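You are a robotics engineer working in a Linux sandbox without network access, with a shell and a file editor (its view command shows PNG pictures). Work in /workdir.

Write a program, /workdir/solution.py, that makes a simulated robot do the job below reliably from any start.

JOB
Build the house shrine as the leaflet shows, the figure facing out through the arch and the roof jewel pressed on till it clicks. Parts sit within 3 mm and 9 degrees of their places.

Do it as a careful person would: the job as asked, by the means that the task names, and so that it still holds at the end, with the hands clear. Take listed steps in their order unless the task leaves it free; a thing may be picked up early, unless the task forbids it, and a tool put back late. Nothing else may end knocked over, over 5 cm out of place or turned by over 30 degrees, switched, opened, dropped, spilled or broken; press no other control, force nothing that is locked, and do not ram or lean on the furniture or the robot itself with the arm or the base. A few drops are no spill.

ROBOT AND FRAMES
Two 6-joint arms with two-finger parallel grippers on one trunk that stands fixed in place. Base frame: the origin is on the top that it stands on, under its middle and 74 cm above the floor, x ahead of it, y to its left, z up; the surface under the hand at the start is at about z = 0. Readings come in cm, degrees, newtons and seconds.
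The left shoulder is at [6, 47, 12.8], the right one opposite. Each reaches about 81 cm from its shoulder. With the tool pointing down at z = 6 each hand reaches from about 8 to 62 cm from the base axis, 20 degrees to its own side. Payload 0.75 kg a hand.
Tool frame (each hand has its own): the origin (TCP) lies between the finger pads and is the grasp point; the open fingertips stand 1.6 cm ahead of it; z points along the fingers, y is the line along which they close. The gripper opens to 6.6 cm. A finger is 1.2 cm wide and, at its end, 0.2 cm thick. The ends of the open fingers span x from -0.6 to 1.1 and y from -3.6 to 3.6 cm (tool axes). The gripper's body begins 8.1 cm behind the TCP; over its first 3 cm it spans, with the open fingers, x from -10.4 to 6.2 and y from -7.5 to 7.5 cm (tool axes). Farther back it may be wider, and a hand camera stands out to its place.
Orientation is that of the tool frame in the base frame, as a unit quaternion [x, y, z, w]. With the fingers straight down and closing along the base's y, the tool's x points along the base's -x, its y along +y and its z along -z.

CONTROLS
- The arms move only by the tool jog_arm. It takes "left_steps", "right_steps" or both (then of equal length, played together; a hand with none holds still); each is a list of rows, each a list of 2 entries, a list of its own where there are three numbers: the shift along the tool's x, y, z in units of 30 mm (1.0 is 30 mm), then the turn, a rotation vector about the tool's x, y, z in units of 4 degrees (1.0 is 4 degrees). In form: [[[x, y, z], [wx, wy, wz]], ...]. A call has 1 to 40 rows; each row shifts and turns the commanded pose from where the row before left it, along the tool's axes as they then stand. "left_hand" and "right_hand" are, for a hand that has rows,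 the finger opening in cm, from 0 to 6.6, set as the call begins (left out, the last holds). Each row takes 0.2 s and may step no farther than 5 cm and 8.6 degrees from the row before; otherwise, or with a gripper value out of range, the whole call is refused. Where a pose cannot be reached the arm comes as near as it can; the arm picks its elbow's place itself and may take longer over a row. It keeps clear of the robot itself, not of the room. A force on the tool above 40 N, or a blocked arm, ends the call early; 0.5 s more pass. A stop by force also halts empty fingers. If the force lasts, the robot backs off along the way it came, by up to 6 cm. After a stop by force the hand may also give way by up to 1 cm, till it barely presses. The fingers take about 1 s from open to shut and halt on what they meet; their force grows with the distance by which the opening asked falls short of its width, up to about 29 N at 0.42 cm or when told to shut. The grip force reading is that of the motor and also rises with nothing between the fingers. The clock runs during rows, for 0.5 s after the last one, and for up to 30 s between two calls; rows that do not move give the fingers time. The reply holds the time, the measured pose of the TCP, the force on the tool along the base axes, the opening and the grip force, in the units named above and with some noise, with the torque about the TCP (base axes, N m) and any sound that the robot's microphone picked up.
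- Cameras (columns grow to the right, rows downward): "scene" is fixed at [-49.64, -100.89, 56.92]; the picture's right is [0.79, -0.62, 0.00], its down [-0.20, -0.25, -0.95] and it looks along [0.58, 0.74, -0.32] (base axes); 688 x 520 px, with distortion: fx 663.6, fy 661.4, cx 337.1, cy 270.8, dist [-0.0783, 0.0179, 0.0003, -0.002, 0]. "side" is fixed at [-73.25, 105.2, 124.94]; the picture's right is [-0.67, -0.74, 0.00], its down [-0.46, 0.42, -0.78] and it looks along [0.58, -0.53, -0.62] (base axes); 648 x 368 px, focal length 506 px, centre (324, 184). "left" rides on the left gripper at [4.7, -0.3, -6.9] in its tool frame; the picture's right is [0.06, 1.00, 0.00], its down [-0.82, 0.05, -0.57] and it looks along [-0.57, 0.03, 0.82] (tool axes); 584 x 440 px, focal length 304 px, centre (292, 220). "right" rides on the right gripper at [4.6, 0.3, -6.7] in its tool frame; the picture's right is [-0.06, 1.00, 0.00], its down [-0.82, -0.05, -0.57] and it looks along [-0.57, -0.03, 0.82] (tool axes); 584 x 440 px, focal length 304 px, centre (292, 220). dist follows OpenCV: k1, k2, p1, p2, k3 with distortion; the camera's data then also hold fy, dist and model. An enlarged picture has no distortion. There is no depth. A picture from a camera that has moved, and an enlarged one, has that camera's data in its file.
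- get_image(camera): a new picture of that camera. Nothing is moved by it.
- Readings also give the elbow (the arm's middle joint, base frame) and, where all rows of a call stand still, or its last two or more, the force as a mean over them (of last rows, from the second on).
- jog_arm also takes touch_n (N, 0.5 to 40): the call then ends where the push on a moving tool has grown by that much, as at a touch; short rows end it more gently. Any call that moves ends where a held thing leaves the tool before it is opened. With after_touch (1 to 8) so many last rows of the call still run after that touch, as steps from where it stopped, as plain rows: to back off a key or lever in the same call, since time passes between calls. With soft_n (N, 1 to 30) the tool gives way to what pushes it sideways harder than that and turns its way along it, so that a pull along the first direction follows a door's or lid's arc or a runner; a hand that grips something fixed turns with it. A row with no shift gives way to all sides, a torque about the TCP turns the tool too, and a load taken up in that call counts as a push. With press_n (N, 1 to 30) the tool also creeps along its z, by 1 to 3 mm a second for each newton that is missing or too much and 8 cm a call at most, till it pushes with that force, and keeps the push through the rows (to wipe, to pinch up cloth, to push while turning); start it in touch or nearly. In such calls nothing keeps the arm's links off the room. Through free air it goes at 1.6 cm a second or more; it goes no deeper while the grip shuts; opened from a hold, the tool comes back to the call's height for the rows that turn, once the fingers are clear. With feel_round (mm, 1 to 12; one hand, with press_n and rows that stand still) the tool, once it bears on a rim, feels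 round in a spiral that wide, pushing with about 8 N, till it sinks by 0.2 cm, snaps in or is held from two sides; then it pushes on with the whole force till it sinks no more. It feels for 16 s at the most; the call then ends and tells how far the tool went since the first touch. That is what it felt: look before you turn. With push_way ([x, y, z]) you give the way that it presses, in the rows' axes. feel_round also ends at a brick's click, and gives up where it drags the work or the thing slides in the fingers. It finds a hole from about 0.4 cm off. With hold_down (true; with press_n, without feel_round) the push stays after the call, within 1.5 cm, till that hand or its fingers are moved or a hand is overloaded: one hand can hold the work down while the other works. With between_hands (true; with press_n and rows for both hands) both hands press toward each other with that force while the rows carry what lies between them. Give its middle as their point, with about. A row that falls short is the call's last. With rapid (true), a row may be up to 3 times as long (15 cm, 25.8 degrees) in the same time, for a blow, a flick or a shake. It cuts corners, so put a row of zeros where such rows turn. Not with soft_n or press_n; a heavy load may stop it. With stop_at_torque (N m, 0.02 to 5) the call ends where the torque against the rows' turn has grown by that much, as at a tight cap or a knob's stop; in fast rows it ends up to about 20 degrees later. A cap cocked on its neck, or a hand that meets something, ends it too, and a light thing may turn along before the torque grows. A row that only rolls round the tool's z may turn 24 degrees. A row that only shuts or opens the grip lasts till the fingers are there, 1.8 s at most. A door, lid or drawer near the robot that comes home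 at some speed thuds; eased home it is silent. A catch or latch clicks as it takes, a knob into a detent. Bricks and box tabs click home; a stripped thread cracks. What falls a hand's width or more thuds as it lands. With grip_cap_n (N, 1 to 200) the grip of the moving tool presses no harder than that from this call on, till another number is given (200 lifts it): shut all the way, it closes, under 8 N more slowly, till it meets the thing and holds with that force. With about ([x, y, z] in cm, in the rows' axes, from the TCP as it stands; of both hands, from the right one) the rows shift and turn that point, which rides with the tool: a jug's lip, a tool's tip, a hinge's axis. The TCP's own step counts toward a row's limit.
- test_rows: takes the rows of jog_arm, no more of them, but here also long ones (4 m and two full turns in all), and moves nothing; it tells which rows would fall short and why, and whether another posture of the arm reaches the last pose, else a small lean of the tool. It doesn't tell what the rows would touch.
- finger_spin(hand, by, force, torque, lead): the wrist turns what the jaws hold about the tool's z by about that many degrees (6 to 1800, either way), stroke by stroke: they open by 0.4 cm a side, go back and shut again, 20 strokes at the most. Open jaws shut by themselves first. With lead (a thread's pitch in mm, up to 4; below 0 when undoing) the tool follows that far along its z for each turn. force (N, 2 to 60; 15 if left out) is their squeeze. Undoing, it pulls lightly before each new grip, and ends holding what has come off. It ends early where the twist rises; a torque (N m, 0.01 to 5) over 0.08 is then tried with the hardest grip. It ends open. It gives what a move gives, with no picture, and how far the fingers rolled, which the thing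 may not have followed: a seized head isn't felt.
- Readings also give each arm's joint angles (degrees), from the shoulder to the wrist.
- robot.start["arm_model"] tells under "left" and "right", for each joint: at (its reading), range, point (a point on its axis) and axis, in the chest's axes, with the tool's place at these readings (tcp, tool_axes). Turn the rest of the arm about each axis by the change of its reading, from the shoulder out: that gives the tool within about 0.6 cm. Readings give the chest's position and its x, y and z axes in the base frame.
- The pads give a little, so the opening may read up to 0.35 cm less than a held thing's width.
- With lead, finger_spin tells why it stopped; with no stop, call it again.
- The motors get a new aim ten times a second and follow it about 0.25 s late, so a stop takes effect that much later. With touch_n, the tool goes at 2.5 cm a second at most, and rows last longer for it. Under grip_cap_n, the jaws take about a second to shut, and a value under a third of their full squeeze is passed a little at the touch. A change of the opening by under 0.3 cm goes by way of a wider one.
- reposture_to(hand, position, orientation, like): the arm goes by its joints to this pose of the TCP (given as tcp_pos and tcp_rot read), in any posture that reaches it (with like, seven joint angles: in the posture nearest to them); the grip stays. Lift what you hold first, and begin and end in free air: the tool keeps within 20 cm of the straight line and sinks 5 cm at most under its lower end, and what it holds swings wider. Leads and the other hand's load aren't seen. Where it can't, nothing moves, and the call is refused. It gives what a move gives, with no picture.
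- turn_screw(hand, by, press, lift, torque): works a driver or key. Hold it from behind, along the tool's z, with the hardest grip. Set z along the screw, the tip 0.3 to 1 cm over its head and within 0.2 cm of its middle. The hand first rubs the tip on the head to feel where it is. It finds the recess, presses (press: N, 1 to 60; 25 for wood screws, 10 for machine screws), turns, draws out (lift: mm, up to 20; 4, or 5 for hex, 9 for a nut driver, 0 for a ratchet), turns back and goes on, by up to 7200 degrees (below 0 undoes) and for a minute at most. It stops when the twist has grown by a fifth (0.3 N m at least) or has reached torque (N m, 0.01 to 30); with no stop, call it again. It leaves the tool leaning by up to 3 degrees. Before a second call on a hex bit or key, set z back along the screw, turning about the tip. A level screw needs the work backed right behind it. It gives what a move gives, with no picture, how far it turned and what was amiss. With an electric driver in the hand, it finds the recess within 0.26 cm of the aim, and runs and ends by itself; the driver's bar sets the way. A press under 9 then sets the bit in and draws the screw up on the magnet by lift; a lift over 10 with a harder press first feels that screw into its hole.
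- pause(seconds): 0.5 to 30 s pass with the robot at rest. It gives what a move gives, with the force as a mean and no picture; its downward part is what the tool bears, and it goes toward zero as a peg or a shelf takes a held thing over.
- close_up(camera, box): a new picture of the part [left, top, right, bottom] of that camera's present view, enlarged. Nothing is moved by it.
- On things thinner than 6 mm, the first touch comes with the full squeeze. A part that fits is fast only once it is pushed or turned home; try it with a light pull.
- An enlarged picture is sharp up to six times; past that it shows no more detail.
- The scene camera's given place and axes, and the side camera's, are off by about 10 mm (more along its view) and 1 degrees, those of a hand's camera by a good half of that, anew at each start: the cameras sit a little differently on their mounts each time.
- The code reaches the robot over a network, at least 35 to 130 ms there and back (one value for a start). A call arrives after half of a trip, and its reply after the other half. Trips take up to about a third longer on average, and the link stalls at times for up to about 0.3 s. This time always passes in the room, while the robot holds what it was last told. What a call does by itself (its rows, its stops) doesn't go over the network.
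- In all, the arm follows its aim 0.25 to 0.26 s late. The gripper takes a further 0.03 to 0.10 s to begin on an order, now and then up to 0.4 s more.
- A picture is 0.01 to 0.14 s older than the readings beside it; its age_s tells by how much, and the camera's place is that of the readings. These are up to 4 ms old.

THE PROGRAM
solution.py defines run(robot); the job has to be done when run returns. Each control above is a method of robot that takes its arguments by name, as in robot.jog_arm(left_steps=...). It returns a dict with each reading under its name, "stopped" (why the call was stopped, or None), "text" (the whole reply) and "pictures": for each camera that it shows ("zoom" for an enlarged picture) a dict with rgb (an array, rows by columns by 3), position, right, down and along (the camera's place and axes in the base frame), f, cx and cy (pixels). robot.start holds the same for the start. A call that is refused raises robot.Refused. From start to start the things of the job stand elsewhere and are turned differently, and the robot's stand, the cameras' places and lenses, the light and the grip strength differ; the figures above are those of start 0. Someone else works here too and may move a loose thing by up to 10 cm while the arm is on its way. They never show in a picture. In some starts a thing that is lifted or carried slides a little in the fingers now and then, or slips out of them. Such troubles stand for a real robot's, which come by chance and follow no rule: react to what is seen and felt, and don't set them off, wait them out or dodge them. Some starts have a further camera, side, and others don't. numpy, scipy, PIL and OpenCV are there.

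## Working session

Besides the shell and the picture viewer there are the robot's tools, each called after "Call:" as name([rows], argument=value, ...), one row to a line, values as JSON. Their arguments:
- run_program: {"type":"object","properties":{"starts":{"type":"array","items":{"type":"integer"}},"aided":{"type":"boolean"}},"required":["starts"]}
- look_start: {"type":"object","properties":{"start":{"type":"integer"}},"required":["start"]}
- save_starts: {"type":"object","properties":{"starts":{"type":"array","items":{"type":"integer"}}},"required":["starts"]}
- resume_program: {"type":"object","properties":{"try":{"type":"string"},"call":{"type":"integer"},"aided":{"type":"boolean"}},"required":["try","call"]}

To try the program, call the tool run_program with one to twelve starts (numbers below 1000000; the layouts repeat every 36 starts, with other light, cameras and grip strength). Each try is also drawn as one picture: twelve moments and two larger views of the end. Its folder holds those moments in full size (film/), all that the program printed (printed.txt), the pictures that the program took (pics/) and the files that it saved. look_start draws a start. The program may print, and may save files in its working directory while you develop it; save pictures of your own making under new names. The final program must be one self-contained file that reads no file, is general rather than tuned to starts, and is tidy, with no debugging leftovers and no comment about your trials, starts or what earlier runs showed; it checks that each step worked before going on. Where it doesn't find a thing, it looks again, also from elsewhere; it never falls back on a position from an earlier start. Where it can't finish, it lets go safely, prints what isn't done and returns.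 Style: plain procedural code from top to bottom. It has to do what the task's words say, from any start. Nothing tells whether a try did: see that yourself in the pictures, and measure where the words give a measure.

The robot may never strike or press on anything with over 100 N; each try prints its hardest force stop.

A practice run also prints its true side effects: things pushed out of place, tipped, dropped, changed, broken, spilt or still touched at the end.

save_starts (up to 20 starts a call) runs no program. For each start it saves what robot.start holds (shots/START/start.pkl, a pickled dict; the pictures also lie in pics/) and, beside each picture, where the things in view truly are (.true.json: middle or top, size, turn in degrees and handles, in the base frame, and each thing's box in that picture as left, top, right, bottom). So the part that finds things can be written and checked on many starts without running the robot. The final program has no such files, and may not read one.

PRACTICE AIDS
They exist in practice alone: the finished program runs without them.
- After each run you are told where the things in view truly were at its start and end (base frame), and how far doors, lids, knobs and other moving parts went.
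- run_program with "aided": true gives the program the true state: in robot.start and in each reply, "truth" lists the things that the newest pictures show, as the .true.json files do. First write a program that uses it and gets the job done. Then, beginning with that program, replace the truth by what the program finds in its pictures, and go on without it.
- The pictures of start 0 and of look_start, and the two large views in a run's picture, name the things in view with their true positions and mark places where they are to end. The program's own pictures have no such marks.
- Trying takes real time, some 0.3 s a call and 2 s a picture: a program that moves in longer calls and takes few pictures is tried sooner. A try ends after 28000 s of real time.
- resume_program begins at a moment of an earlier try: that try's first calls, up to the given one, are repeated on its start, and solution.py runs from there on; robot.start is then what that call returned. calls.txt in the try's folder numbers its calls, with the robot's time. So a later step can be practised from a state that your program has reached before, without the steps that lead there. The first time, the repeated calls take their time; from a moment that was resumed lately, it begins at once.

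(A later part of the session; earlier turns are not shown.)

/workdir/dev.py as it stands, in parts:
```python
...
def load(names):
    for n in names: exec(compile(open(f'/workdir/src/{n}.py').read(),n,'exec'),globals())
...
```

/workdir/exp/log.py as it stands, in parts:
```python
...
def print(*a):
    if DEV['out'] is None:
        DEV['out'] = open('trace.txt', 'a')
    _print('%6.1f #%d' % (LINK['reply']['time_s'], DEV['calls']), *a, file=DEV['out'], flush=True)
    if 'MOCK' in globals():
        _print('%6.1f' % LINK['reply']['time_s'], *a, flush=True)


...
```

```bash
cd /workdir && cat src/g_find.py src/h_learn.py dev.py layouts.py
```

```text
# ---------------------------------------------------------------- finding things

CELL = 0.5
GRID_X, GRID_Y, GRID_Z = np.arange(-12, 80, CELL), np.arange(-68, 76, CELL), np.arange(CELL / 2, 15, CELL)
GROUND = np.stack(np.meshgrid(GRID_X, GRID_Y, [0.5], indexing='ij'), -1)[:, :, 0]
LEANING = pose(R=rot('y', 29))
# The turns at which each kind is sought.
TURNS = dict(base=range(0, 360, 10), leaflet=range(-12, 13, 3), rack=range(0, 360, 6), holder=range(0, 180, 6),
             roof=range(0, 90, 10), ceiling=range(0, 90, 10))
# The turns that look much alike from afar, and are told apart from near.
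SPINS = dict(base=(0, 180), rack=(0, 180), holder=(0, 180), figure=range(0, 360, 20), lotus=range(0, 90, 12), roof=range(0, 90, 10))
SEEN = set()
LARGE = ['leaflet', 'rack', 'holder', 'roof', 'ceiling']
SMALL = ['figure', 'candlestick 1', 'candlestick 2', 'bowl', 'lotus', 'lid', 'jewel']


def known(but=()):
    return [(SHAPES[kind_of(name)], T) for name, T in THINGS.items() if name not in but]


def usable(view, scene=()):
    """Where the picture shows neither the fingers nor the other arm nor the scene's things."""
    mask = np.ones(view['img'].shape[:2], np.float32)
    for model, T in view['hand'] + list(scene):
        for piece in model:
            points = apply(T, piece['points'])
            if np.max((points - view['T'][:3, 3]) @ view['T'][:3, 2]) > 3:
                hull = cv2.convexHull(np.clip(project(view, points), -2e4, 2e4).astype(np.int32))
                cv2.fillConvexPoly(mask, hull, 0)
                cv2.polylines(mask, [hull], True, 0, 7)
    balls = np.concatenate(arm_balls(other(view['arm']), view['partner'], hand_balls(WIDE)) + (FIXED_BALLS,))
    depth = (balls[:, :3] - view['T'][:3, 3]) @ view['T'][:3, 2]
    for ball, far in zip(balls, depth):
        if far > ball[3] + 3:
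            cv2.circle(mask, [int(v) for v in project(view, ball[:3])], int(ball[3] * view['f'] / far) + 2, 0, -1)
    return mask


def volume(views, scene=(), heights=GRID_Z):
    """For each cell over the table the mean of the tints that the views show there, and how well the table is seen."""
    total = np.zeros((len(heights), len(GRID_X), len(GRID_Y), 4), np.float32)
    seen = np.zeros(total.shape[:3], np.float32)
    for view in views:
        mask, R = usable(view, scene), view['T'][:3, :3]
        image = tints(view, 1.0) * mask[..., None]
        lens = np.array([[view['f'], 0, view['c'][0] - 0.5], [0, view['f'], view['c'][1] - 0.5], [0, 0, 1]]) @ R.T
        depth = np.float32((GROUND - view['T'][:3, 3]) @ R[:, 2])
        for k, z in enumerate(heights):
            warp = lens @ np.c_[(0, CELL, 0), (CELL, 0, 0), (GRID_X[0], GRID_Y[0], z) - view['T'][:3, 3]]
            far = depth + np.float32((z - 0.5) * R[2, 2])
            weight = (far > 5) * (45 / np.maximum(far, 45)) ** 3
            how = dict(dsize=depth.shape[::-1], flags=cv2.INTER_LINEAR | cv2.WARP_INVERSE_MAP)
            total[k] += cv2.warpPerspective(image, warp, **how) * weight[..., None]
            seen[k] += cv2.warpPerspective(mask, warp, **how) * weight
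    return np.moveaxis(total / (seen[..., None] + 0.3), 3, 0).copy(), seen[0]


def whole(name, but=()):
    """The model of a thing together with all that stands in it."""
    return SHAPES[kind_of(name)] + joined((SHAPES[kind_of(part)], T) for part, T in STORED.get(name, {}).items() if part not in but)


def probes(name):
    """Points on a thing's surface and points beside it, each with a tint and a weight."""
    if name == 'leaflet':
        inner = apply(LEANING, list(product([0], range(-20, 21, 4), (0.5, 1.5))) + list(product([0], (-20.3, 20.3), range(1, 12))))
        outer = np.r_[list(product((-1, -2), range(-20, 21, 4), [0])), apply(LEANING, list(product([0], (-22.3, 22.3), range(1, 12))))]
        return np.r_[inner, outer], np.full(88, 3), np.repeat((1, -1), 44) / 44
    model, found = whole(name), []
    corners = np.concatenate([piece['points'] for piece in model])
    centre, size = (corners.min(0) + corners.max(0)) / 2, norm(np.ptp(corners, axis=0))
    pixels = np.random.default_rng(0).uniform(-0.5, 0.5, (500, 2)) * size
    for azimuth in range(20, 360, 45):
        back = rot('z', azimuth) @ rot('y', -40)
        view = dict(T=pose(centre + back[:, 0] * 200, back @ rot('y', -90)), f=200.0, c=np.zeros(2))
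        depth, owner, stuff, normal = cast(view, pixels, [(model, np.eye(4))])
        points = view['T'][:3, 3] + rays(view, pixels) * depth[:, None]
        found.append(np.c_[points, normal, KINDS[stuff]][owner == 0])
    found = np.concatenate(found)
    points, tint, weights = [], [], []
    for t in range(3):
        alike = found[(found[:, 6] == t) & (found[:, 2] < GRID_Z[-1])]
        sides = alike[np.abs(alike[:, 5]) < 0.9]
        for part, depth, sign in ((alike, -0.2, 1), (sides, 1.1, -0.8)):
            part = part[::1 + len(part) // 70]
            points.append(part[:, :3] + depth * (part[:, 3:6] if sign > 0 else unit(part[:, 3:6] * (1, 1, 0))))
            tint += [t] * len(part)
            weights += [sign * np.sqrt(len(alike) / len(found)) / max(len(part), 1)] * len(part)
    return np.concatenate(points), tint, weights


def peaks(cells, name, allowed=True):
    """The likeliest upright place of a thing in a volume, with its score."""
    points, tint, weights = probes(name)
    pad = 48
    cells = np.pad(cells, ((0, 0), (0, 0), (pad, pad), (pad, pad)))
    best, best_yaw = np.full(GROUND.shape[:2], -1, np.float32), np.zeros(GROUND.shape[:2])
    for yaw in TURNS.get(name, [0]):
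        at = np.round(points @ rot('z', yaw).T / CELL + (pad, pad, -0.5)).astype(int)
        score = np.zeros_like(best)
        for (i, j, k), t, weight in zip(np.clip(at, 0, (2 * pad, 2 * pad, len(GRID_Z) - 1)), tint, weights):
            score += np.float32(weight) * cells[t, k, i:i + len(GRID_X), j:j + len(GRID_Y)]
        best_yaw[score > best] = yaw
        best = np.maximum(best, score)
    i, j = np.unravel_index(np.where(allowed, best, -1).argmax(), best.shape)
    return float(best[i, j]), flat(GRID_X[i], GRID_Y[j], 0, best_yaw[i, j])


def free_ground(but=()):
    """The cells of the table within reach that nothing known stands on."""
    cells, space = GROUND.reshape(-1, 3), obstacles('left', but, partner=False)
    near = np.min([np.linalg.norm(cells - SHOULDER[h], axis=1) for h in SIDE], axis=0)
    free = (box_distance(cells, space) > 1) & (near < 70) & (near > 16) & (np.hypot(cells[:, 0], cells[:, 1]) > 8)
    if 'leaflet' in THINGS:
        local = apply(inv(THINGS['leaflet']), cells)
        free &= ((local[:, 0] < 0) | (np.abs(local[:, 1]) > 21)) & (cells[:, 0] < ROOM['wall'])
    return (free & (cells[:, 0] > 2) & (np.abs(cells[:, 1]) < 56)).reshape(GROUND.shape[:2])


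def put(name, T):
    """Note where a thing is, with all that stands in it."""
    THINGS[name] = T
    for part, inside in STORED.get(name, {}).items():
        THINGS[part] = T @ inside


def forget(name):
    for part in [name] + list(STORED.get(name, {})):
        THINGS.pop(part, None)


def bounds(name, T, margin=0.0):
    """The corners of a box round a thing and all that stands in it."""
    points = np.concatenate([block_corners(kind_of(name))] + [
        apply(inside, block_corners(kind_of(part))) for part, inside in STORED.get(name, {}).items()])
    low, high = points.min(0) - (margin, margin, 0), np.minimum(points.max(0), 25 if name != 'leaflet' else (25, 25, 12)) + margin
    return apply(T, list(product(*zip(low, high))))


def watch(points, zoom=True, **wishes):
    """A picture of the points by whichever free hand gets a view of them, or None."""
    hands = sorted((h for h in SIDE if not ARM[h]['held']), key=lambda h: norm(np.mean(points, axis=0) - SHOULDER[h]))
    for h, make_way in product(hands, (False, True)):
        if make_way and not ARM[other(h)]['held']:
            park(other(h))
        if face(h, points, **wishes):
            return look(h, points if zoom else None)
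    return None


def cover(views, times, interest):
    """Add views till the table has been seen so many times wherever it is of interest."""
    interest = interest * free_ground()
    for _ in range(8):
        need = interest * np.clip(1 - volume(views, known(), [1.0])[1] / times, 0, 1)
        need = need * cv2.GaussianBlur(need, (0, 0), 5 / CELL)
        if need.max() < 0.2:
            break
        target = GROUND[np.unravel_index(need.argmax(), need.shape)]
        near = np.linalg.norm(GROUND - target, axis=2) < 12
        points = GROUND[near & (need > 0.2 * need.max())]
        eyes = [v['T'][:3, 3] for v in views[-3:]]
        view = watch(points[::1 + len(points) // 30], False, far=(30, 44), rise=(45, 85), unlike=eyes)
        views += [view] if view else []
        interest = np.where(near, interest * 0.8, interest)


def examine(name, T):
    """Look from near at what may be the thing. Gives the pictures, and its pose if it is."""
    kind, views, points, family = kind_of(name), [], bounds(name, T, 1.0), [name] + list(STORED.get(name, {}))
    size = norm(np.ptp(points, axis=0))
    for rise in ((50, 75), (30, 55), (30, 70))[:3 if kind == 'figure' else 2]:
        view = watch(points, far=(18 + 0.5 * size, 30 + 0.6 * size), rise=rise, skip=family, unlike=[v['T'][:3, 3] for v in views])
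        views += [view] if view else []
    if not views:
        return views, None
    doubt = spread((0.6, 0.6, 0.1), (0.3, 0.3, 3))
    found = recognise(views, whole(name), T, doubt, SPINS.get(kind, [0]), known(family))
    print('  examined', name, np.round(found['T'][:3, 3], 2), round(yaw_of(found['T']), 1), len(views), 'share %.2f suits %.2f' % (found['share'], found['suits']))
    least = -1 if name == 'leaflet' else 0.1 if found['share'] > 0.8 else 0.2 if name in ('roof', 'base') else 0.3
    return views, found['T'] if found['share'] > 0.5 + 0.05 * (name in SMALL) and found['suits'] > least else None


def seek(names, views, near=None):
    """Find things on the table, round a place if one is given; their likeliest places are examined from near."""
    interest = np.ones(GROUND.shape[:2]) if near is None else np.exp(-(np.linalg.norm(GROUND - near, axis=2) / 20) ** 4)
    refused = []
    for attempt in range(6):
        missing = [name for name in names if name not in THINGS]
        if not missing:
            break
        ROOM['floor'] = min(max(bounds(name, np.eye(4))[:, 2].max() for name in missing + [n for n in SMALL if n not in SEEN]), 25)
        cover(views, 2 + attempt, interest if attempt < 3 else np.ones_like(interest))
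        cells, _ = volume(views, known())
        for name in missing:
            allowed = free_ground() & (interest > 0.3 * (attempt < 3))
            for kind, place in refused:
                allowed &= (kind != kind_of(name)) | (np.linalg.norm(GROUND - place, axis=2) > 2)
            score, T = peaks(cells, name, allowed)
            print(name, 'peak %.2f' % score, T[:2, 3], LINK['reply']['time_s'], len(views))
            if score > 0.12:
                closer, found = examine(name, T @ LEANING if name == 'leaflet' else T)
                views += closer
                if found is None:
                    refused.append((kind_of(name), T[:3, 3]))
                else:
                    put(name, found)
                    SEEN.add(name)
                    if name == 'leaflet':
                        ROOM['wall'] = found[0, 3] + 17
    ROOM['floor'] = 2.0
    missing = [name for name in names if name not in THINGS]
    if missing:
        raise Trouble('not found: ' + ', '.join(missing))


# ---------------------------------------------------------------- calibrating the arms on the base

def fit_mount(h, view):
    """Find how the camera sits on the gripper from where it sees the fingers."""
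    arm = ARM[h]
    model = [solid(apply(inv(arm['mount']), piece['points']), 'black', False) for piece in fingers(arm['gap'], False)]
    views = [dict(v, T=np.eye(4), img=v['img'][:int(0.6 * len(v['img']))], layers={}, hand=[]) for v in view]
    found = body(model, np.eye(4), spread((0.4, 0.4, 0.8), 0.5))
    search(views, found)
    fit(views, [found])
    if found['share'] > 0.5:
        arm['mount'] = arm['mount'] @ inv(found['T'])


def refreshed(view):
    """The view as the present calibration places it."""
    h = view['arm']
    tool = forward(h, view['read'] + ARM[h]['offset'])
    return dict(view, T=tool @ ARM[h]['mount'], hand=[(view['hand'][0][0], tool)], white=ARM[h]['white'])


def calibrate(views, mounts):
    """Adjust joint offsets, mounts and the base's place till all sightings of the base agree."""
    sigma = np.r_[np.tile(np.r_[1.5, 1.5, 1.5, 4, 4, 4, [0.08] * 3, [0.005] * 3, [0.12] * 3], 2), 50, 50, 5]
    for _ in range(6):
        x = np.concatenate([np.r_[ARM[h]['offset'], between(mounts[h], ARM[h]['mount']), SHOULDER[h] - NOMINAL[h]] for h in SIDE] + [np.zeros(3)])
        H, g = np.diag(sigma ** -2.0), -x / sigma ** 2
        for view in views:
            if 'sighting' in view:
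                h = view['arm']
                tool, axes, points = chain(h, view['read'] + ARM[h]['offset'])
                eye = tool @ ARM[h]['mount']
                seen, R = eye @ view['sighting'], tool[:3, :3]
                J, first = np.zeros((6, 33)), 15 * (h == 'right')
                J[:, first:first + 6] = np.radians(np.vstack([np.cross(axes, seen[:3, 3] - points).T, axes.T]))
                J[:3, first + 6:first + 15] = np.c_[R, np.cross(R.T, seen[:3, 3] - eye[:3, 3]).T, np.eye(3)]
                J[3:, first + 9:first + 12] = R
                J[[0, 1, 5], [30, 31, 32]] = -1
                miss, W = between(seen, THINGS['base']), np.linalg.inv(spread((0.06, 0.06, 0.08), (0.25, 0.25, 0.12)))
                W = W / (1 + np.sqrt(miss @ W @ miss) / 5)
                H, g = H + J.T @ W @ J, g + J.T @ W @ miss
        step = np.linalg.solve(H, g)
        for h, part in zip(SIDE, (step[:15], step[15:30])):
            ARM[h]['offset'] = ARM[h]['offset'] + part[:6]
            ARM[h]['command'] = ARM[h]['command'] + part[:6]
            ARM[h]['mount'] = nudge(ARM[h]['mount'], part[6:12])
            SHOULDER[h] += part[12:]
        THINGS['base'] = nudge(THINGS['base'], np.r_[step[30:32], 0, 0, 0, step[32]])
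    take_in(LINK['reply'])


def sight_base(view, guesses, doubt):
    """Note in the view where it shows the base, as seen from the camera."""
    found = max((locate([view], SHAPES['base'], guess, doubt) for guess in guesses), key=lambda b: b['share'])
    T = found['T']
    shown = np.mean(np.all(np.abs(project(view, apply(T, block_corners('base'))) / view['img'].shape[1::-1] - 0.5) < 0.5, axis=1))
    if found['share'] > 0.72 and shown > 0.7:
        view['sighting'] = inv(view['T']) @ T
        return T
    return None


def first_sight(view):
    """Search a single view for the base."""
    _, T = peaks(volume([view])[0], 'base')
    return sight_base(view, [T @ flat(0, 0, 0, yaw) for yaw in (0, 180)], spread(1.3, 4.0))
< truncated lines 285-292 >
...brate both arms and cameras on it. Gives the views taken."""
    views, mounts = [], {h: ARM[h]['mount'] for h in SIDE}
    park('right')
    for h in SIDE:
        own, eyes = [], []
        for attempt in range(14):
            sighted = sum('sighting' in v for v in own)
            if sighted == 7:
                break
            points = apply(THINGS['base'], block_corners('base')) if 'base' in THINGS else around(28, 2, 0, 12)
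            face(h, points, far=(30, 44), rise=(32, 80), unlike=eyes, skip=['base'])
            own.append(look(h))
            eyes.append(own[-1]['T'][:3, 3])
            ARM[h]['white'] = np.median([whiteness(v['img']) for v in own], axis=0).astype(np.float32)
            if attempt == 1:
                fit_mount(h, own)
                mounts[h] = ARM[h]['mount']
            own[-1] = refreshed(own[-1])
            T = sight_base(own[-1], [THINGS['base']], spread(1.3, 2.5)) if sighted > 1 else first_sight(own[-1])
            if T is not None:
                THINGS.setdefault('base', flat(T[0, 3], T[1, 3], 0, yaw_of(T)))
                calibrate(views + own, mounts)
        if sum('sighting' in v for v in own) < 4:
            raise Trouble('the %s camera does not find the base' % h)
        views += own
        park(h)
    return [refreshed(v) for v in views]
import pickle,glob,os,json
def load(names):
    for n in names: exec(compile(open(f'/workdir/src/{n}.py').read(),n,'exec'),globals())
load([os.path.basename(f)[:-3] for f in sorted(glob.glob('/workdir/src/*.py'))])
from mont import mont,lab
np.set_printoptions(precision=2,suppress=True,linewidth=170)
def white(im):
    a=im[:200].reshape(-1,3).astype(np.float32);k=(a.max(1)-a.min(1)<.25*a.mean(1))&(a.mean(1)>60)&(a.mean(1)<200)
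    return np.median(a[k],0) if k.sum()>500 else np.float32([125,122,116])
def mkview(p,hand=(),w=None):
    R=np.c_[p['right'],p['down'],p['along']];U,_,V=np.linalg.svd(R)
    return dict(T=pose(p['position'],U@V),f=p['f'],c=np.array([p['cx'],p['cy']]),img=p['rgb'],layers={},hand=list(hand),white=white(p['rgb']) if w is None else w)
def draw(view,model,T,others=(),im=None,col=(0,255,0),k=1,spacing=4):
    if im is None: im=cv2.resize(view['img'][...,::-1],None,fx=k,fy=k,interpolation=cv2.INTER_CUBIC)
    m=outline(view,model,T,list(others)+view['hand'],spacing)
    for u in project(view,apply(T,m['points']))*k-.5:
        if 0<=u[0]<im.shape[1]-1 and 0<=u[1]<im.shape[0]-1: im[int(round(u[1])),int(round(u[0]))]=col
    return im
def fit_dims(build,P,free,views,poses,reaches=(8,5,3,2.5,2),prior=None,others=None,sig=.5):
    "joint fit of dimensions and one pose per view"
    P=dict(P);P0=dict(P);poses=list(poses);G=list(poses);prior=spread(2,8) if prior is None else prior
    nf=len(free)
    for reach in reaches:
        M=build(P);dM=[build({**P,k:P[k]+1e-3}) for k in free]
        n=nf+6*len(views);H=np.zeros((n,n));g=np.zeros(n);info=[]
        for i,k in enumerate(free): H[i,i]+=1/sig**2; g[i]+=(P0[k]-P[k])/sig**2
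        for v,view in enumerate(views):
            T=poses[v];m=outline(view,M,T,view['hand']+(others(v,T) if others else []),4);tg,w=match(view,m,T,reach)
            pts=apply(T,m['points']);miss=np.sum((tg-project(view,pts))*m['across'],1)
            Jp=pixel_rates(view,pts,m['across'],T[:3,3])
            J=np.zeros((len(miss),n));J[:,nf+6*v:nf+6*v+6]=Jp
            for i,Mi in enumerate(dM):
                p=np.array([Mi[s[0]]['points'][s[1]]*(1-t)+Mi[s[0]]['points'][s[2]]*t for s,t in zip(m['source'],m['t'])])
                J[:,i]=np.sum(((p-m['points'])/1e-3)@T[:3,:3].T*Jp[:,:3],1)
            ww=w/(1+(miss/(.4*reach))**2)**2/4
            H+=J.T@(J*ww[:,None]);g+=J.T@(ww*miss)
            s=slice(nf+6*v,nf+6*v+6);H[s,s]+=prior;g[s]+=prior@between(T,G[v])
            info.append(round(float(np.mean(w*(abs(miss)<1.5))),2))
        x=np.linalg.solve(H,g)
        for i,k in enumerate(free): P[k]+=x[i]
        poses=[nudge(T,x[nf+6*v:nf+6*v+6]) for v,T in enumerate(poses)]
    sd=np.sqrt(np.diag(np.linalg.inv(H)))
    print({k:f'{P[k]:.3f}({sd[i]:.3f})' for i,k in enumerate(free)},info)
    return P,poses
def pnp(view,obj,pix):
    K=np.array([[view['f'],0,view['c'][0]],[0,view['f'],view['c'][1]],[0,0,1]])
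    ok,r,t=cv2.solvePnP(np.array(obj,float),np.array(pix,float),K,None,flags=cv2.SOLVEPNP_SQPNP)
    return view['T']@pose(t.ravel(),from_vec(r.ravel()))
def search2d(view,model,T,radius=40,others=()):
    m=outline(view,model,T,list(others)+view['hand']);at=project(view,apply(T,m['points']))
    off,raw=edge_strength(view,m,at,radius*1.45);raw=raw/(raw+.05)
    g=np.arange(-radius,radius+1,2.);S=np.stack(np.meshgrid(g,g),-1).reshape(-1,2)
    k=np.clip(np.round((S@m['across'].T-off[0])/(off[1]-off[0])).astype(int),0,len(off)-1)
    s=S[raw[np.arange(len(at)),k].mean(1).argmax()]
    c=apply(T,m['points']).mean(0);r=from_vec(np.cross(unit(c-view['T'][:3,3]),unit(rays(view,project(view,c)+s))))
    e=view['T'][:3,3];return pose(e-r@e,r)@T
def fit_dims2(build,P,free,groups,poses,prior,reaches=(8,5,3,2.5,2),sig=.5,guess=None,others=None):
    "groups: list of lists of views sharing one pose; build(P,view)"
    P=dict(P);P0=dict(P);poses=list(poses);G=list(guess or poses);nf=len(free)
    for reach in reaches:
        n=nf+6*len(groups);H=np.zeros((n,n));g=np.zeros(n);info=[]
        for i,k in enumerate(free): H[i,i]+=1/sig**2; g[i]+=(P0[k]-P[k])/sig**2
        for v,grp in enumerate(groups):
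            T=poses[v];s=slice(nf+6*v,nf+6*v+6);H[s,s]+=prior;g[s]+=prior@between(T,G[v]);sh=[]
            for view in grp:
                M=build(P,view);dM=[build({**P,k:P[k]+1e-3},view) for k in free]
                m=outline(view,M,T,view['hand']+(others(view,T) if others else []),4)
                if len(m['t'])<3: continue
                tg,w=match(view,m,T,reach)
                pts=apply(T,m['points']);miss=np.sum((tg-project(view,pts))*m['across'],1)
                Jp=pixel_rates(view,pts,m['across'],T[:3,3])
                J=np.zeros((len(miss),n));J[:,s]=Jp
                for i,Mi in enumerate(dM):
                    p=np.array([Mi[s_[0]]['points'][s_[1]]*(1-t)+Mi[s_[0]]['points'][s_[2]]*t for s_,t in zip(m['source'],m['t'])])
                    J[:,i]=np.sum(((p-m['points'])/1e-3)@T[:3,:3].T*Jp[:,:3],1)
                ww=w/(1+(miss/(.4*reach))**2)**2/4
                H+=J.T@(J*ww[:,None]);g+=J.T@(ww*miss);sh.append(np.mean(w*(abs(miss)<1.5)))
            info.append(round(float(np.mean(sh)),2))
        x=np.linalg.solve(H,g)
        for i,k in enumerate(free): P[k]+=x[i]
        poses=[nudge(T,x[nf+6*v:nf+6*v+6]) for v,T in enumerate(poses)]
    sd=np.sqrt(np.diag(np.linalg.inv(H)))
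    print(' '.join(f'{k}={P[k]:.3f}({sd[i]:.3f})' for i,k in enumerate(free)),info)
    return P,poses
def readT(r,h): return pose(r[h+'_tcp_pos'],Rotation.from_quat(r[h+'_tcp_rot']).as_matrix())
DEG=np.array([1,1,1,57.296,57.296,57.296])
MOUNT0={h:pose((4.7,-0.28*s,-6.85),Rotation.from_euler('ZYZ',[176.55*s,35.1,-90],degrees=True).as_matrix()) for h,s in SIDE.items()}
def fit_mount(ls,h):
    "ls: log entries; returns camera pose in tool frame"
    T=None
    vs=[]
    for l in ls:
        v=mkview(l['pic']);v['T']=np.eye(4);v['img']=v['img'][:265];vs.append((v,l['r'][h+'_finger_gap']))
    F=[solid(apply(inv(MOUNT0[h]),p['points']),'black',False) for p in fingers(vs[0][1],False)]
    T,s,_=locate([v for v,g in vs],F,np.eye(4),spread((.4,.4,.8),.5))
    return MOUNT0[h]@inv(T),s
def restore(path):
    "load a log of e6 kind: sets ARM/SHOULDER/THINGS, returns log with usable views"
    L=pickle.load(open(path if path.endswith('.pkl') else path+'/log.pkl','rb'))
    for h in SIDE: ARM[h].update(L['ARM'][h]); SHOULDER[h][:]=L['SHOULDER'][h]
    THINGS.clear(); THINGS.update(L['THINGS'])
    for k in ('views','close'):
        for v in L.get(k) or []:
            v['layers']={}; v['hand']=[(fingers(v['gap']),forward(v['arm'],v['read']+ARM[v['arm']]['offset']))]
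    return L
_LOGS={}
def closeup(s,i,run='015'):
    "view i of a start, and the pose of its part"
    if (s,run) not in _LOGS: _LOGS[s,run]=restore(f'runs/{run}_start{s}')
    L=_LOGS[s,run];v=L['close'][i]
    for h in SIDE: ARM[h].update(L['ARM'][h]); SHOULDER[h][:]=L['SHOULDER'][h]
    if 'P' not in v:
        if v['held']:
            tool=forward(other(v['arm']),v['partner']);v['P']=tool@v['held'][1];v['hand']=v['hand']+[(fingers(v['pgap']),tool)]
        elif v['own']: v['P']=v['hand'][0][1]@v['own'][1]
        else: v['P']=L['THINGS'].get(v['name'],v['T0'])
    return v,v['P']
def rect(v,T,w,z0,z1,k=80,axis=None,off=0,step=.5):
    e=apply(inv(T),v['T'][:3,3]);n=unit(e*(1,1,0)) if axis is None else np.array(axis,float)*np.sign(np.dot(axis,e));u=np.cross((0,0,1),n)
    X,Z=np.meshgrid(np.arange(-w,w,1/k)+.5/k,np.arange(z1,z0,-1/k)-.5/k)
    im=sample(v['img'][...,::-1].copy(),project(v,apply(T,X[...,None]*u+Z[...,None]*np.array([0,0,1])+n*off)))
    im=np.uint8(255*(im/255.)**.75);g=im.copy()
    for x in np.arange(-np.floor(w),w,step): cv2.line(g,(int((x+w)*k),0),(int((x+w)*k),im.shape[0]),(0,255,0) if abs(x-round(x))<.01 else (255,200,0))
    for z in np.arange(np.ceil(z0),z1,step):
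        cv2.line(g,(0,int((z1-z)*k)),(im.shape[1],int((z1-z)*k)),(0,255,0) if abs(z-round(z))<.01 else (255,200,0))
    im=cv2.addWeighted(im,.65,g,.35,0)
    for z in np.arange(np.ceil(z0),z1): cv2.putText(im,'%d'%z,(2,int((z1-z)*k)-2),0,.45,(255,255,255))
    cv2.putText(im,'el%d'%np.degrees(np.arcsin(unit(e-(0,0,(z0+z1)/2))[2])),(im.shape[1]-60,14),0,.5,(0,0,255),2)
    return im
def row(ims,out='/tmp/a.png',width=1900):
    rows,cur=[],[]
    for im in ims:
        if cur and sum(i.shape[1]+4 for i in cur)+im.shape[1]>width: rows.append(cur);cur=[]
        cur.append(im)
    rows.append(cur);R=[]
    for r in rows:
        H=max(i.shape[0] for i in r);a=np.hstack([cv2.copyMakeBorder(i,0,H-i.shape[0]+4,0,4,0) for i in r]);R.append(cv2.copyMakeBorder(a,0,0,0,max(0,width+4-a.shape[1]),0)[:,:width+4])
    cv2.imwrite(out,np.vstack(R))
def shrink(v,P,scale=30):
    k=min(1,scale*norm(P[:3,3]-v['T'][:3,3])/v['f'])
    return dict(v,img=cv2.resize(v['img'],None,fx=k,fy=k,interpolation=cv2.INTER_AREA),f=v['f']*k,c=v['c']*k,layers={})
def rec(run,n):
    "load a recorded gauge/sight: restores the state, returns the record with usable views"
    R=pickle.load(open(glob.glob(f'/workdir/runs/{run}/rec/{n:03d}_*')[0],'rb'));S=pickle.loads(R['state'])
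    for h in SIDE: ARM[h].update(S['ARM'][h]); SHOULDER[h][:]=S['SHOULDER'][h]
    for k in ('THINGS','STORED','ROOM'): globals()[k].clear(); globals()[k].update(S[k])
    for v in R['views']:
        v['img']=cv2.imdecode(v['img'],1);v['layers']={}
        if 'hands' in v: v['hand']=[(fingers(g),T) for g,T in zip((v['gap'],ARM[other(v['arm'])]['gap']),v['hands'])]
        else: v['hand']=[(fingers(v['gap']),forward(v['arm'],v['read']+ARM[v['arm']]['offset']))]
    return R
def regauge(run,n,k=1,marks=True):
    "replay a record; gives the record, the pose and pictures with the fitted outlines"
    R=rec(run,n);ims=[];name=R['name'];M=SHAPES[kind_of(name)]
    if R['kind']!='gauge':
        o=owner_of(name);T=R['T'] if R['T'] is not None else R['guess']
        return R,T,[draw(v,whole(o),T,k=k) for v in R['views']]
    T=gauge(name,R['views'],R['guess'],R['doubt'],R['held'],R['least'],R['yaws'])
    for v in R['views']:
        sh=(whole('base',[name]),THINGS['base']);P=R['guess'] if T is None else T;P=v['drift']@P if R['held'] else P
        if not marks: ims.append(cv2.resize(v['img'][...,::-1],None,fx=k,fy=k,interpolation=cv2.INTER_CUBIC));continue
        im=draw(v,*sh,[(M,P)],col=(255,255,0),k=k);ims.append(draw(v,M,P,[sh],im=im,k=k))
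    return R,T,ims
def state_of(run,tag):
    S=pickle.load(open(f'/workdir/runs/{run}/state_{tag}.pkl','rb'))
    for h in SIDE: ARM[h].update(S['ARM'][h]); SHOULDER[h][:]=S['SHOULDER'][h]
    for k in ('THINGS','STORED','ROOM','SEEN','LOST'): globals()[k].clear(); globals()[k].update(S[k])
    return S
from dev import *
from tools_truth import truth
NAMES = {'shrine base': 'base', 'lotus seat': 'lotus', 'robed figure': 'figure', 'leaf halo': 'halo', 'lattice panel': 'lattice', 'arch panel': 'arch',
         'plain panel': 'plain', 'grooved post': 'post', 'ceiling board': 'ceiling', 'shrine roof': 'roof', 'candlestick': 'candlestick'}
EXTRA = {3: dict(bowl=(16.5, -6.5), jewel=(30, -13), lid=(32, -31), leaflet=(55, 2.4, 0)),
         13: dict(bowl=(10, -26), jewel=(44.5, -16), lid=(24, -40), leaflet=(55, 6.4, 1)),
         15: dict(bowl=(19.7, -26), jewel=(44, 6.5), lid=(46.5, -16), leaflet=(48.3, 10.3, -1)),
         35: dict(bowl=(51.5, -28.5), jewel=(12.5, -14), lid=(24, -28), leaflet=(55.3, 2.8, -2))}
STORED0={k:dict(v) for k,v in STORED.items()}
def layout(s):
    "sets THINGS to layout s (true where known, else made up)"
    THINGS.clear();STORED.clear();STORED.update({k:dict(v) for k,v in STORED0.items()})
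    logs=sorted(glob.glob(f'/workdir/layouts/{s}.pkl'))
    if logs:
        THINGS.update(pickle.load(open(logs[-1],'rb')))
    else:
        P = lambda t: flat(t['centre'][0], t['centre'][1], 0, t['yaw'])
        by={}
        for t in truth(s): by.setdefault(NAMES[t['name']],[]).append(P(t))
        for k in ('base','lotus','figure','ceiling','roof'): THINGS[k]=by[k][0]
        for i,T in enumerate(by['candlestick']): THINGS[f'candlestick {i+1}']=T
        d=by['arch'][0][:3,3]-by['halo'][0][:3,3];R=flat(0,0,0,np.degrees(np.arctan2(d[1],d[0]))-90)
        put('rack',moved(R,by['halo'][0][:3,3]+unit(d)*8.92))
        p=np.array([T[:3,3] for T in by['post']]);d=p[0]-p[-1]
        put('holder',flat(*p.mean(0),np.degrees(np.arctan2(d[1],d[0]))))
        ex=dict(EXTRA.get(s,{}));rng=np.random.default_rng(s)
        mx=max(apply(T,block_corners(kind_of(n)))[:,0].max() for n,T in THINGS.items() if abs(T[1,3]-4)<21)
        p=ex.pop('leaflet',(max(52,mx+2),4,0));THINGS['leaflet']=flat(p[0],p[1],0,p[2])@LEANING
        ROOM.update(floor=2.0, wall=THINGS['leaflet'][0, 3] + 17)
        for k in ('bowl','lid','jewel'):
            while k not in ex:
                p=np.array([rng.uniform(8,52),rng.uniform(-44,12),.5])
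                if gaps(p[None],list(THINGS))[0]>5.5 and 20<norm(p-SHOULDER['right'])<60: ex[k]=p[:2]
            THINGS[k]=flat(*ex[k])
    ROOM.update(floor=2.0, wall=THINGS['leaflet'][0, 3] + 17)
    for h in SIDE:
        q=inverse(h, pose((22, 33 * SIDE[h], 28), aim(-35 * SIDE[h])))
        ARM[h].update(q=q,tool=forward(h,q),gap=6.6,held=None,command=q.copy(),mount=MOUNT0[h],lens=dict(f=304.,c=np.array([292.,220.]),size=np.array([584,440])))
def plan_picture(extra=()):
    im=np.full((620,420,3),255,np.uint8);px=lambda p:np.int32(np.c_[(p[:,0]+5)*5,(62-p[:,1])*5])
    for n,T in list(THINGS.items())+list(extra):
        cv2.polylines(im,[cv2.convexHull(px(apply(T,block_corners(kind_of(n)))))],True,(0,0,255) if n=='base 2' else (0,0,0))
        if n in SMALL: cv2.putText(im,n[:3],tuple(px(T[None,:3,3])[0].tolist()),0,.4,(255,0,0))
    return im
```

```bash
cd /workdir && cat > t.py <<'E'
import pickle,json
S=pickle.load(open('shots/0/start.pkl','rb'))
print(S.keys())
am=S['arm_model']
for k,v in am.items():
    if isinstance(v,dict):
        for kk,vv in v.items():
            print(k,kk,vv)
    else: print(k,v)
E
python t.py; ls runs/025_start1012 | head -30; tail -12 runs/025_start1012/calls.txt | cut -c1-300; cat tr.sh
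```

```text
dict_keys(['stopped', 'text', 'time_s', 'left_tcp_pos', 'left_tcp_rot', 'left_ft_force', 'left_wrist_torque', 'left_finger_gap', 'left_gripper_force', 'left_joint angles', 'left_elbow', 'right_tcp_pos', 'right_tcp_rot', 'right_ft_force', 'right_wrist_torque', 'right_finger_gap', 'right_gripper_force', 'right_joint angles', 'right_elbow', 'chest position', 'chest axes', 'pictures', 'arm_model'])
left at [51.68, 15.92, 0.0, 70.92, 0.08, 93.98, 51.59]
left range [[-175.0, 175.0], [-104.0, 70.0], [0.0, 0.0], [2.0, 178.0], [-175.0, 175.0], [-105.0, 126.0], [-175.0, 175.0]]
left point [[6.0, 47.0, -4.8], [6.0, 47.0, 0.0], [6.0, 47.0, 0.0], [14.65, 36.05, 27.22], [27.04, 20.38, 28.32], [33.23, 12.55, 28.87], [33.12, 12.66, 18.4]]
left axis [[0.0, 0.0, -1.0], [0.7846, 0.62, 0.0], [0.0, 0.0, 0.0], [0.7846, 0.62, 0.0], [-0.6191, 0.7834, -0.0551], [0.7846, 0.62, -0.0015], [0.0101, -0.0104, 0.9999]]
left slides [False, False, False, False, False, False, False]
left tcp [33.03, 12.76, 8.9]
left tool_axes [[-1.0, 0.0009, 0.0093], [0.001, 0.9999, 0.0104], [-0.0093, 0.0104, -0.9999]]
right at [52.1, 18.61, 0.0, 61.52, 0.02, 100.59, 51.92]
right range [[-175.0, 175.0], [-104.0, 70.0], [0.0, 0.0], [2.0, 178.0], [-175.0, 175.0], [-105.0, 126.0], [-175.0, 175.0]]
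right point [[6.0, -47.0, -4.8], [6.0, -47.0, 0.0], [6.0, -47.0, 0.0], [15.35, -34.99, 26.53], [27.45, -19.44, 29.96], [33.51, -11.67, 31.67], [33.42, -11.77, 21.2]]
right axis [[0.0, 0.0, 1.0], [-0.789, 0.6143, 0.0], [0.0, 0.0, 0.0], [-0.789, 0.6143, 0.0], [0.6053, 0.7774, 0.1713], [-0.7891, 0.6143, 0.0003], [-0.008, -0.0098, -0.9999]]
right slides [False, False, False, False, False, False, False]
right tcp [33.36, -11.87, 11.7]
right tool_axes [[-1.0, -0.0022, 0.0072], [-0.0023, 1.0, -0.0097], [-0.0072, -0.0098, -0.9999]]
calls.txt
film
film.png
pics
printed.txt
rec
solution.py
state_arch.pkl
state_bowl.pkl
state_candlestick1.pkl
state_candlestick2.pkl
state_figure.pkl
state_halo.pkl
state_lattice1.pkl
state_lattice2.pkl
state_lid.pkl
state_lotus.pkl
state_plain.pkl
state_post1.pkl
state_post2.pkl
state_post3.pkl
state_post4.pkl
state_site.pkl
state_survey.pkl
trace.txt
771 1685.0 s jog_arm
772 1687.0 s jog_arm
773 1687.1 s close_up
774 1687.2 s close_up
775 1694.1 s jog_arm
776 1695.5 s jog_arm
777 1696.5 s jog_arm
778 1696.6 s close_up
779 1699.0 s jog_arm
780 1699.1 s get_image
781 1700.8 s jog_arm
782 1700.8 s get_image
#!/bin/bash
# tr.sh RUN [from-pattern] : compact trace
sed -n "/${2:-.}/,\$p" runs/$1/trace.txt | grep -v "sink\|poise\|CHECKP\|^  File\|^    \S\|^  *[~^]\|^$" | sed 's/ sd \[[^]]*\]//; s/  */ /g' | cut -c1-${3:-190}
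```

```bash
cd /workdir && tail -40 runs/025_start1012/trace.txt | cut -c1-220; cat mock.py | head -150
```

```text
  File "solution.py", line 2088, in <lambda>
    globals()[name] = lambda *a, **k: f(inner, *a, **k)
                                      ~^^^^^^^^^^^^^^^^
  File "solution.py", line 2181, in _
    h = inner(name, target, rise)
  File "solution.py", line 1612, in grasp
    find_again(name)
    ~~~~~~~~~~^^^^^^
  File "solution.py", line 1582, in find_again
    seek([owner], [], before[:3, 3])
    ~~~~^^^^^^^^^^^^^^^^^^^^^^^^^^^^
  File "solution.py", line 1136, in seek
    cover(views, 2 + attempt, interest if attempt < 3 else np.ones_like(interest))
    ~~~~~^^^^^^^^^^^^^^^^^^^^^^^^^^^^^^^^^^^^^^^^^^^^^^^^^^^^^^^^^^^^^^^^^^^^^^^^^
  File "solution.py", line 1106, in cover
    view = watch(points[::1 + len(points) // 30], False, far=(30, 44), rise=(45, 85), unlike=eyes)
  File "solution.py", line 1089, in watch
    if face(h, points, **wishes):
       ~~~~^^^^^^^^^^^^^^^^^^^^^
  File "solution.py", line 939, in face
    follow(h, legs, 3)
    ~~~~~~^^^^^^^^^^^^
  File "solution.py", line 690, in follow
    play(h, led(h, rows) + rows[-1:] * 2, max(rest - 1, 0))
    ~~~~^^^^^^^^^^^^^^^^^^^^^^^^^^^^^^^^^^^^^^^^^^^^^^^^^^^
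  File "solution.py", line 654, in play
    take_in(LINK['robot'].jog_arm(**{h + '_steps': rows[first:first + 40]}, **options))
            ~~~~~~~~~~~~~~~~~~~~~^^^^^^^^^^^^^^^^^^^^^^^^^^^^^^^^^^^^^^^^^^^^^^^^^^^^^
  File "solution.py", line 2041, in f
    r = getattr(s.r, k)(**a)
           ~~~~~~~~~~~~^^
Refused: row 1 steps farther than a row can; nothing moved

1700.8 #782 Stopped: row 1 steps farther than a row can; nothing moved
1700.8 #782 While clearing the hands: row 1 steps farther than a row can; nothing moved
1700.8 #782 Not done: ceiling, roof, jewel
"""kinematic stand-in for the robot: python mock.py LAYOUT [exp]"""
import sys,time,types,numpy as np,cv2
import layouts as W
from layouts import *
rng=np.random.default_rng(5)
class Mock:
    class Refused(Exception): pass
    def __init__(s,n):
        layout(n);s.T={k:T.copy() for k,T in THINGS.items()};s.t=0;s.calls=0;s.pics=0;s.cpu=0
        for k in s.T:
            if k!='leaflet': s.T[k]=flat(*s.T[k][:2,3],0,yaw_of(s.T[k]))
        for o,parts in STORED0.items():
            for k,P in parts.items(): s.T[k]=s.T[o]@P
        s.a={}
        for h in SIDE:
            T=pose((33,12*SIDE[h],23),aim(0));q=inverse(h,T)
            s.a[h]=dict(q=q,cmd=T,gap=6.6,held=None,off=rng.normal(size=6)*(.4,.5,.5,1.5,2,2),mount=nudge(MOUNT0[h],rng.normal(size=6)*(.2,.2,.4,.005,.005,.005)))
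        s.worst={}
        s.start=dict(s.reply(),pictures={h:s.picture(h) for h in SIDE})
    def tool(s,h): return forward(h,s.a[h]['q']+s.a[h]['off'])
    def reply(s,stopped=None,text=''):
        r=dict(stopped=stopped,text=text,time_s=round(s.t,1))
        for h,a in s.a.items():
            T=forward(h,a['q']);r.update({h+'_tcp_pos':np.round(T[:3,3],2).tolist(),h+'_tcp_rot':np.round(Rotation.from_matrix(T[:3,:3]).as_quat(),3).tolist(),h+'_finger_gap':a['gap'],h+'_gripper_force':0,h+'_ft_force':[0,0,0]})
        return r
    def seat(s,name,P):
        L=inv(s.T['base'])@P
        return min([S for n,S in SEATS.items() if kind_of(n)==kind_of(name)],key=lambda S:norm((S-L)[:2,3]),default=pose((0,0,99)))
    def floor(s,name,P):
        if name=='base': return 0
        L=inv(s.T['base'])@P
        if abs(L[0,3])>7.5 or abs(L[1,3])>9.8: return 0
        S=s.seat(name,P);d=GRIPS[kind_of(name)].depth
        if norm(L[:2,3]-S[:2,3])>1.5: return 0
        off=(L-S)[:2,3]
        if name in PANELS: off=np.array([max(abs((inv(S)@L@pose((x,0,0)))[1,3]) for x in (-3.8,3.8))*2,(inv(S)@L)[0,3]*.7])
        return S[2,3] if norm(off)<.15 or P[2,3]<S[2,3]+d-.15 else S[2,3]+d
    def jog_arm(s,**k):
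        t0=time.process_time();s.calls+=1;text=''
        for h,a in s.a.items():
            rows=k.get(h+'_steps')
            if not rows: continue
            assert len(rows)<=40
            if h+'_hand' in k:
                g=k[h+'_hand'];T=s.tool(h)
                if g==0 and not a['held']:
                    a['gap']=0.
                    for n,P in s.T.items():
                        G=GRIPS.get(kind_of(n))
                        if G:
                            p=apply(inv(P)@T,PINCH)-(0,2.7*(n=='base'),G.tip)
                            if norm(p)<1.0:
                                print('   [mock] grasp',n,np.round(p,2));y=apply(inv(T)@P,(0,2.7*(n=='base'),G.tip))[1]
                                a['held']=(n,pose((0,-y,0))@inv(T)@P);a['gap']=G.width-.1
                elif g>0:
                    if a['held']:
                        n=a['held'][0];P=s.T[n];a['held']=None;S=s.T['base']@s.seat(n,P)
                        if norm(P[:3,3]-S[:3,3])<2:
                            print('   [mock] release',n,np.round(between(S,nearest_turn(n,P,S))*DEG,2));s.T[n]=flat(*S[:3,3],yaw_of(P))
                        else: print('   [mock] put down',n,np.round(P[:3,3],2));s.T[n]=level(P)
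                    a['gap']=g
            for sh,tu in rows:
                if norm(sh)*3>5 or norm(tu)*4>8.6: raise s.Refused(f'row too long {sh} {tu}')
                a['cmd']=a['cmd']@pose(np.array(sh)*3,from_vec(np.radians(np.array(tu)*4)))
                c=inverse(h,a['cmd'])
                if norm(between(forward(h,c),a['cmd']))>.05: print('   [mock] UNREACHABLE');a['cmd']=forward(h,c)
                band=np.array([.2,.6,.5,.2,.3,.15])*(1+.12*rng.normal(size=6))
                a['q']=c+np.clip(a['q']-c,-band,band);s.t+=.2
                if a['held']:
                    n,I=a['held'];P=s.tool(h)@I;f=s.floor(n,P)
                    if n=='jewel' and f>15 and P[2,3]<f-.2: text='heard: snap'
                    if P[2,3]<f: a['q']=inverse(h,raised(s.tool(h),f-P[2,3]))-a['off']
                    s.T[n]=s.tool(h)@I
                o=other(h);ARM[o].update(q=s.a[o]['q']+s.a[o]['off'],gap=s.a[o]['gap'],held=s.a[o]['held'])
                c=clearance(h,a['q']+a['off'],hand_balls(a['gap']),obstacles(h,[a['held'][0]] if a['held'] else [],s.T))[0]
                if c<-.05 and s.worst.get(s.calls,0)>c:
                    s.worst[s.calls]=c;f,l=arm_balls(h,a['q']+a['off'],hand_balls(a['gap']));B=np.r_[f,l[7:]]
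                    print('   [mock] near',round(c,2),np.round(s.tool(h)[:3,3],1),[(n,int(np.argmin(d)),len(f),round(d.min(),1)) for n in s.T for d in [box_distance(B[:,:3],obstacles(h,things={n:s.T[n]},partner=False))-B[:,3]] if d.min()<0],round(ball_distance(B,obstacles(h)['balls']),1))
            if s.calls in s.worst: print('   [mock] COLLISION',h,s.calls,round(s.worst[s.calls],2),np.round(s.tool(h)[:3,3],1))
        s.t+=.6;s.cpu+=time.process_time()-t0
        return s.reply(text=text)
    def picture(s,h,box=None):
        t0=time.process_time();s.pics+=1
        f,c=304.,np.array([292.,220.])
        if box is not None:
            k=584/(box[2]-box[0]);f*=k;c=(c-box[:2])*k
        v=dict(T=s.tool(h)@s.a[h]['mount'],f=f,c=c)
        d=rays(v,np.stack(np.meshgrid(np.arange(584)+.5,np.arange(440)+.5),-1)).astype(np.float32)
        depth=np.full((440,584),1e3,np.float32);img=np.zeros((440,584,3),np.float32)+COLOURS['table']
        for model,T in [(SHAPES[kind_of(n)],T) for n,T in s.T.items()]+[(fingers(a['gap']),s.tool(g)) for g,a in s.a.items()]:
            eye=apply(inv(T),v['T'][:3,3])
            for piece in model:
                P=apply(T,piece['points'])
                if ((P-v['T'][:3,3])@v['T'][:3,2]).max()<.5: continue
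                uv=project(v,P);(x0,y0),(x1,y1)=np.clip([uv.min(0),uv.max(0)+1],0,(584,440)).astype(int)
                if x1<=x0 or y1<=y0: continue
                N=piece['planes'][:,:3]@T[:3,:3].T;rate=d[y0:y1,x0:x1]@N.T.astype(np.float32)
                t=np.float32(-(piece['planes'][:,:3]@eye+piece['planes'][:,3]))/np.where(abs(rate)<1e-9,1e-9,rate)
                en=np.where(rate<0,t,-1e9);first=en.max(2)
                hit=(first<np.where(rate>=0,t,1e9).min(2))&(first>0)&(first<depth[y0:y1,x0:x1])
                depth[y0:y1,x0:x1][hit]=first[hit]
                img[y0:y1,x0:x1][hit]=np.outer(.85+.2*N[en.argmax(2)[hit]]@np.array([.5,.3,.8]),COLOURS[piece['stuff']])
        img=np.clip(cv2.GaussianBlur(img,(0,0),.8)+rng.normal(size=img.shape)*2,0,255).astype(np.uint8)
        R=forward(h,s.a[h]['q'])@MOUNT0[h];s.cpu+=time.process_time()-t0
        return dict(rgb=img,position=R[:3,3],right=R[:3,0],down=R[:3,1],along=R[:3,2],f=f,cx=c[0],cy=c[1])
    def get_image(s,camera): s.calls+=1;return dict(s.reply(),pictures={camera:s.picture(camera)})
    def close_up(s,camera,box): s.calls+=1;return dict(s.reply(),pictures={'zoom':s.picture(camera,np.array(box))})
if __name__=='__main__':
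    n=int(sys.argv[1]);M=Mock(n);G={'MOCK':M}
    for f in sorted(glob.glob('/workdir/src/*.py'))+sys.argv[2:]: exec(compile(open(f).read(),f,'exec'),G)
    os.makedirs(f'/tmp/mock_start{n}',exist_ok=True);os.chdir(f'/tmp/mock_start{n}')
    try: G['run'](M)
    finally: print('sim',M.t,'calls',M.calls,'pics',M.pics,'cpu',time.process_time()-M.cpu,'mock cpu',M.cpu)
```

```bash
cd /workdir && ./tr.sh 025_start1012 "= ceiling" 200 | head -40; ./tr.sh 025_start1014 "= jewel" 200 | head -20; grep -n "sink\|poise" runs/025_start1014/trace.txt | tail -14 | cut -c1-160
```

```text
1687.0 #774 ===== ceiling
1696.5 #778 sight 108 ceiling left False share 0.00 suits 0.00 [0. 0. 0. 0. 0. 0.]
1700.8 #782 Traceback (most recent call last):
Refused: row 1 steps farther than a row can; nothing moved
1700.8 #782 Stopped: row 1 steps farther than a row can; nothing moved
1700.8 #782 While clearing the hands: row 1 steps farther than a row can; nothing moved
1700.8 #782 Not done: ceiling, roof, jewel
1818.5 #838 ===== jewel
1829.6 #842 sight 117 jewel right True share 1.00 suits 0.79 [ 0.19 -0.08 -0.02 -0.04 -0.02 0. ]
1851.6 #852 jewel peak 0.70 [ 10.5 -33.5] 1851.6 2
1862.5 #856 examined jewel [ 10.72 -33.45 -0.02] 0.0 2 share 0.94 suits 0.69
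1867.8 #859 sight 119 jewel right True share 1.00 suits 0.79 [ 0.11 0.05 -0.02 -0.04 -0.02 0. ]
1887.9 #869 jewel peak 0.70 [ 11. -33.5] 1887.9 2
1900.1 #873 examined jewel [ 10.7 -33.37 -0.01] -0.0 2 share 0.90 suits 0.59
1906.0 #876 sight 121 jewel right True share 1.00 suits 0.82 [ 0.13 -0.07 -0.03 -0.04 -0.02 0. ]
1926.5 #886 jewel peak 0.68 [ 10.5 -33.5] 1926.5 2
1937.5 #890 examined jewel [ 10.78 -33.39 -0.02] 0.0 2 share 0.90 suits 0.62
1942.8 #893 sight 123 jewel right True share 1.00 suits 0.81 [ 0.05 -0.03 -0.03 -0.03 -0.02 -0. ]
1963.5 #903 jewel peak 0.70 [ 10.5 -33.5] 1963.5 2
1975.0 #907 examined jewel [ 10.77 -33.42 -0.05] 0.0 2 share 0.94 suits 0.64
1975.0 #907 the jewel could not be grasped
1986.3 #911 examined base [20.66 -3.03 -0.01] -86.1 2 share 0.84 suits 0.50
2002.8 #915 sight 126 jewel right True share 1.00 suits 0.80 [ 0.07 -0. -0.01 -0.02 -0.02 0. ]
2027.5 #927 jewel peak 0.71 [ 11. -33.5] 2027.5 3
2037.5 #931 examined jewel [ 10.78 -33.36 -0.02] -0.0 2 share 0.98 suits 0.64
2042.8 #934 sight 128 jewel right True share 0.98 suits 0.79 [ 0.06 -0.06 -0.03 -0.04 -0.02 0. ]
2061.8 #944 jewel peak 0.71 [ 11. -33.5] 2061.8 2
656:2377.9 #1084     sink 1.70: 1.72 [-0.03  0.16 -0.29 -3.32 -0.21] fz 0.4
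657:2379.1 #1085     sink 0.60: 1.04 [-0.23  0.12 -0.05 -1.52  0.19] fz 3.7
658:2380.7 #1086     sink 0.44: 1.02 [-0.19  0.11 -0.04 -1.51  0.08] fz 2.8
659:2382.3 #1087     sink 0.27: 1.04 [-0.1   0.1   0.09 -1.75 -0.07] fz -0.8
663:2411.4 #1100   poise 1 [ 0.16 -0.02  2.67 -0.54 -5.92 -0.13] q [ 82. -18. 147.  -9.  67. 146.]
664:2413.1 #1101     sink 1.70: 1.78 [-0.1   0.16 -0.3  -3.55 -0.27] fz 2.0
665:2414.1 #1102     sink 0.60: 1.28 [-0.07  0.12 -0.07 -2.72 -0.12] fz 2.4
666:2415.7 #1103     sink 0.68: 1.23 [-0.02  0.03 -0.12 -2.83 -0.3 ] fz 1.8
667:2417.3 #1104     sink 0.48: 1.25 [ 0.06 -0.   -0.15 -2.92 -0.71] fz -0.1
671:2445.7 #1117   poise 1 [ 0.11 -0.02  2.83 -0.46 -5.77 -0.18] q [ 82. -19. 147.  -9.  67. 146.]
672:2447.3 #1118     sink 1.70: 1.77 [ 0.08 -0.08 -0.35 -3.8  -0.01] fz 1.3
673:2448.9 #1119     sink 0.60: 1.02 [-0.13  0.07  0.08 -1.77  0.03] fz 2.3
674:2450.6 #1120     sink 0.42: 1.00 [-0.11  0.07  0.09 -1.77 -0.08] fz 2.6
675:2452.2 #1121     sink 0.25: 0.95 [-0.22  0.1  -0.01 -1.36 -0.34] fz 3.4
```

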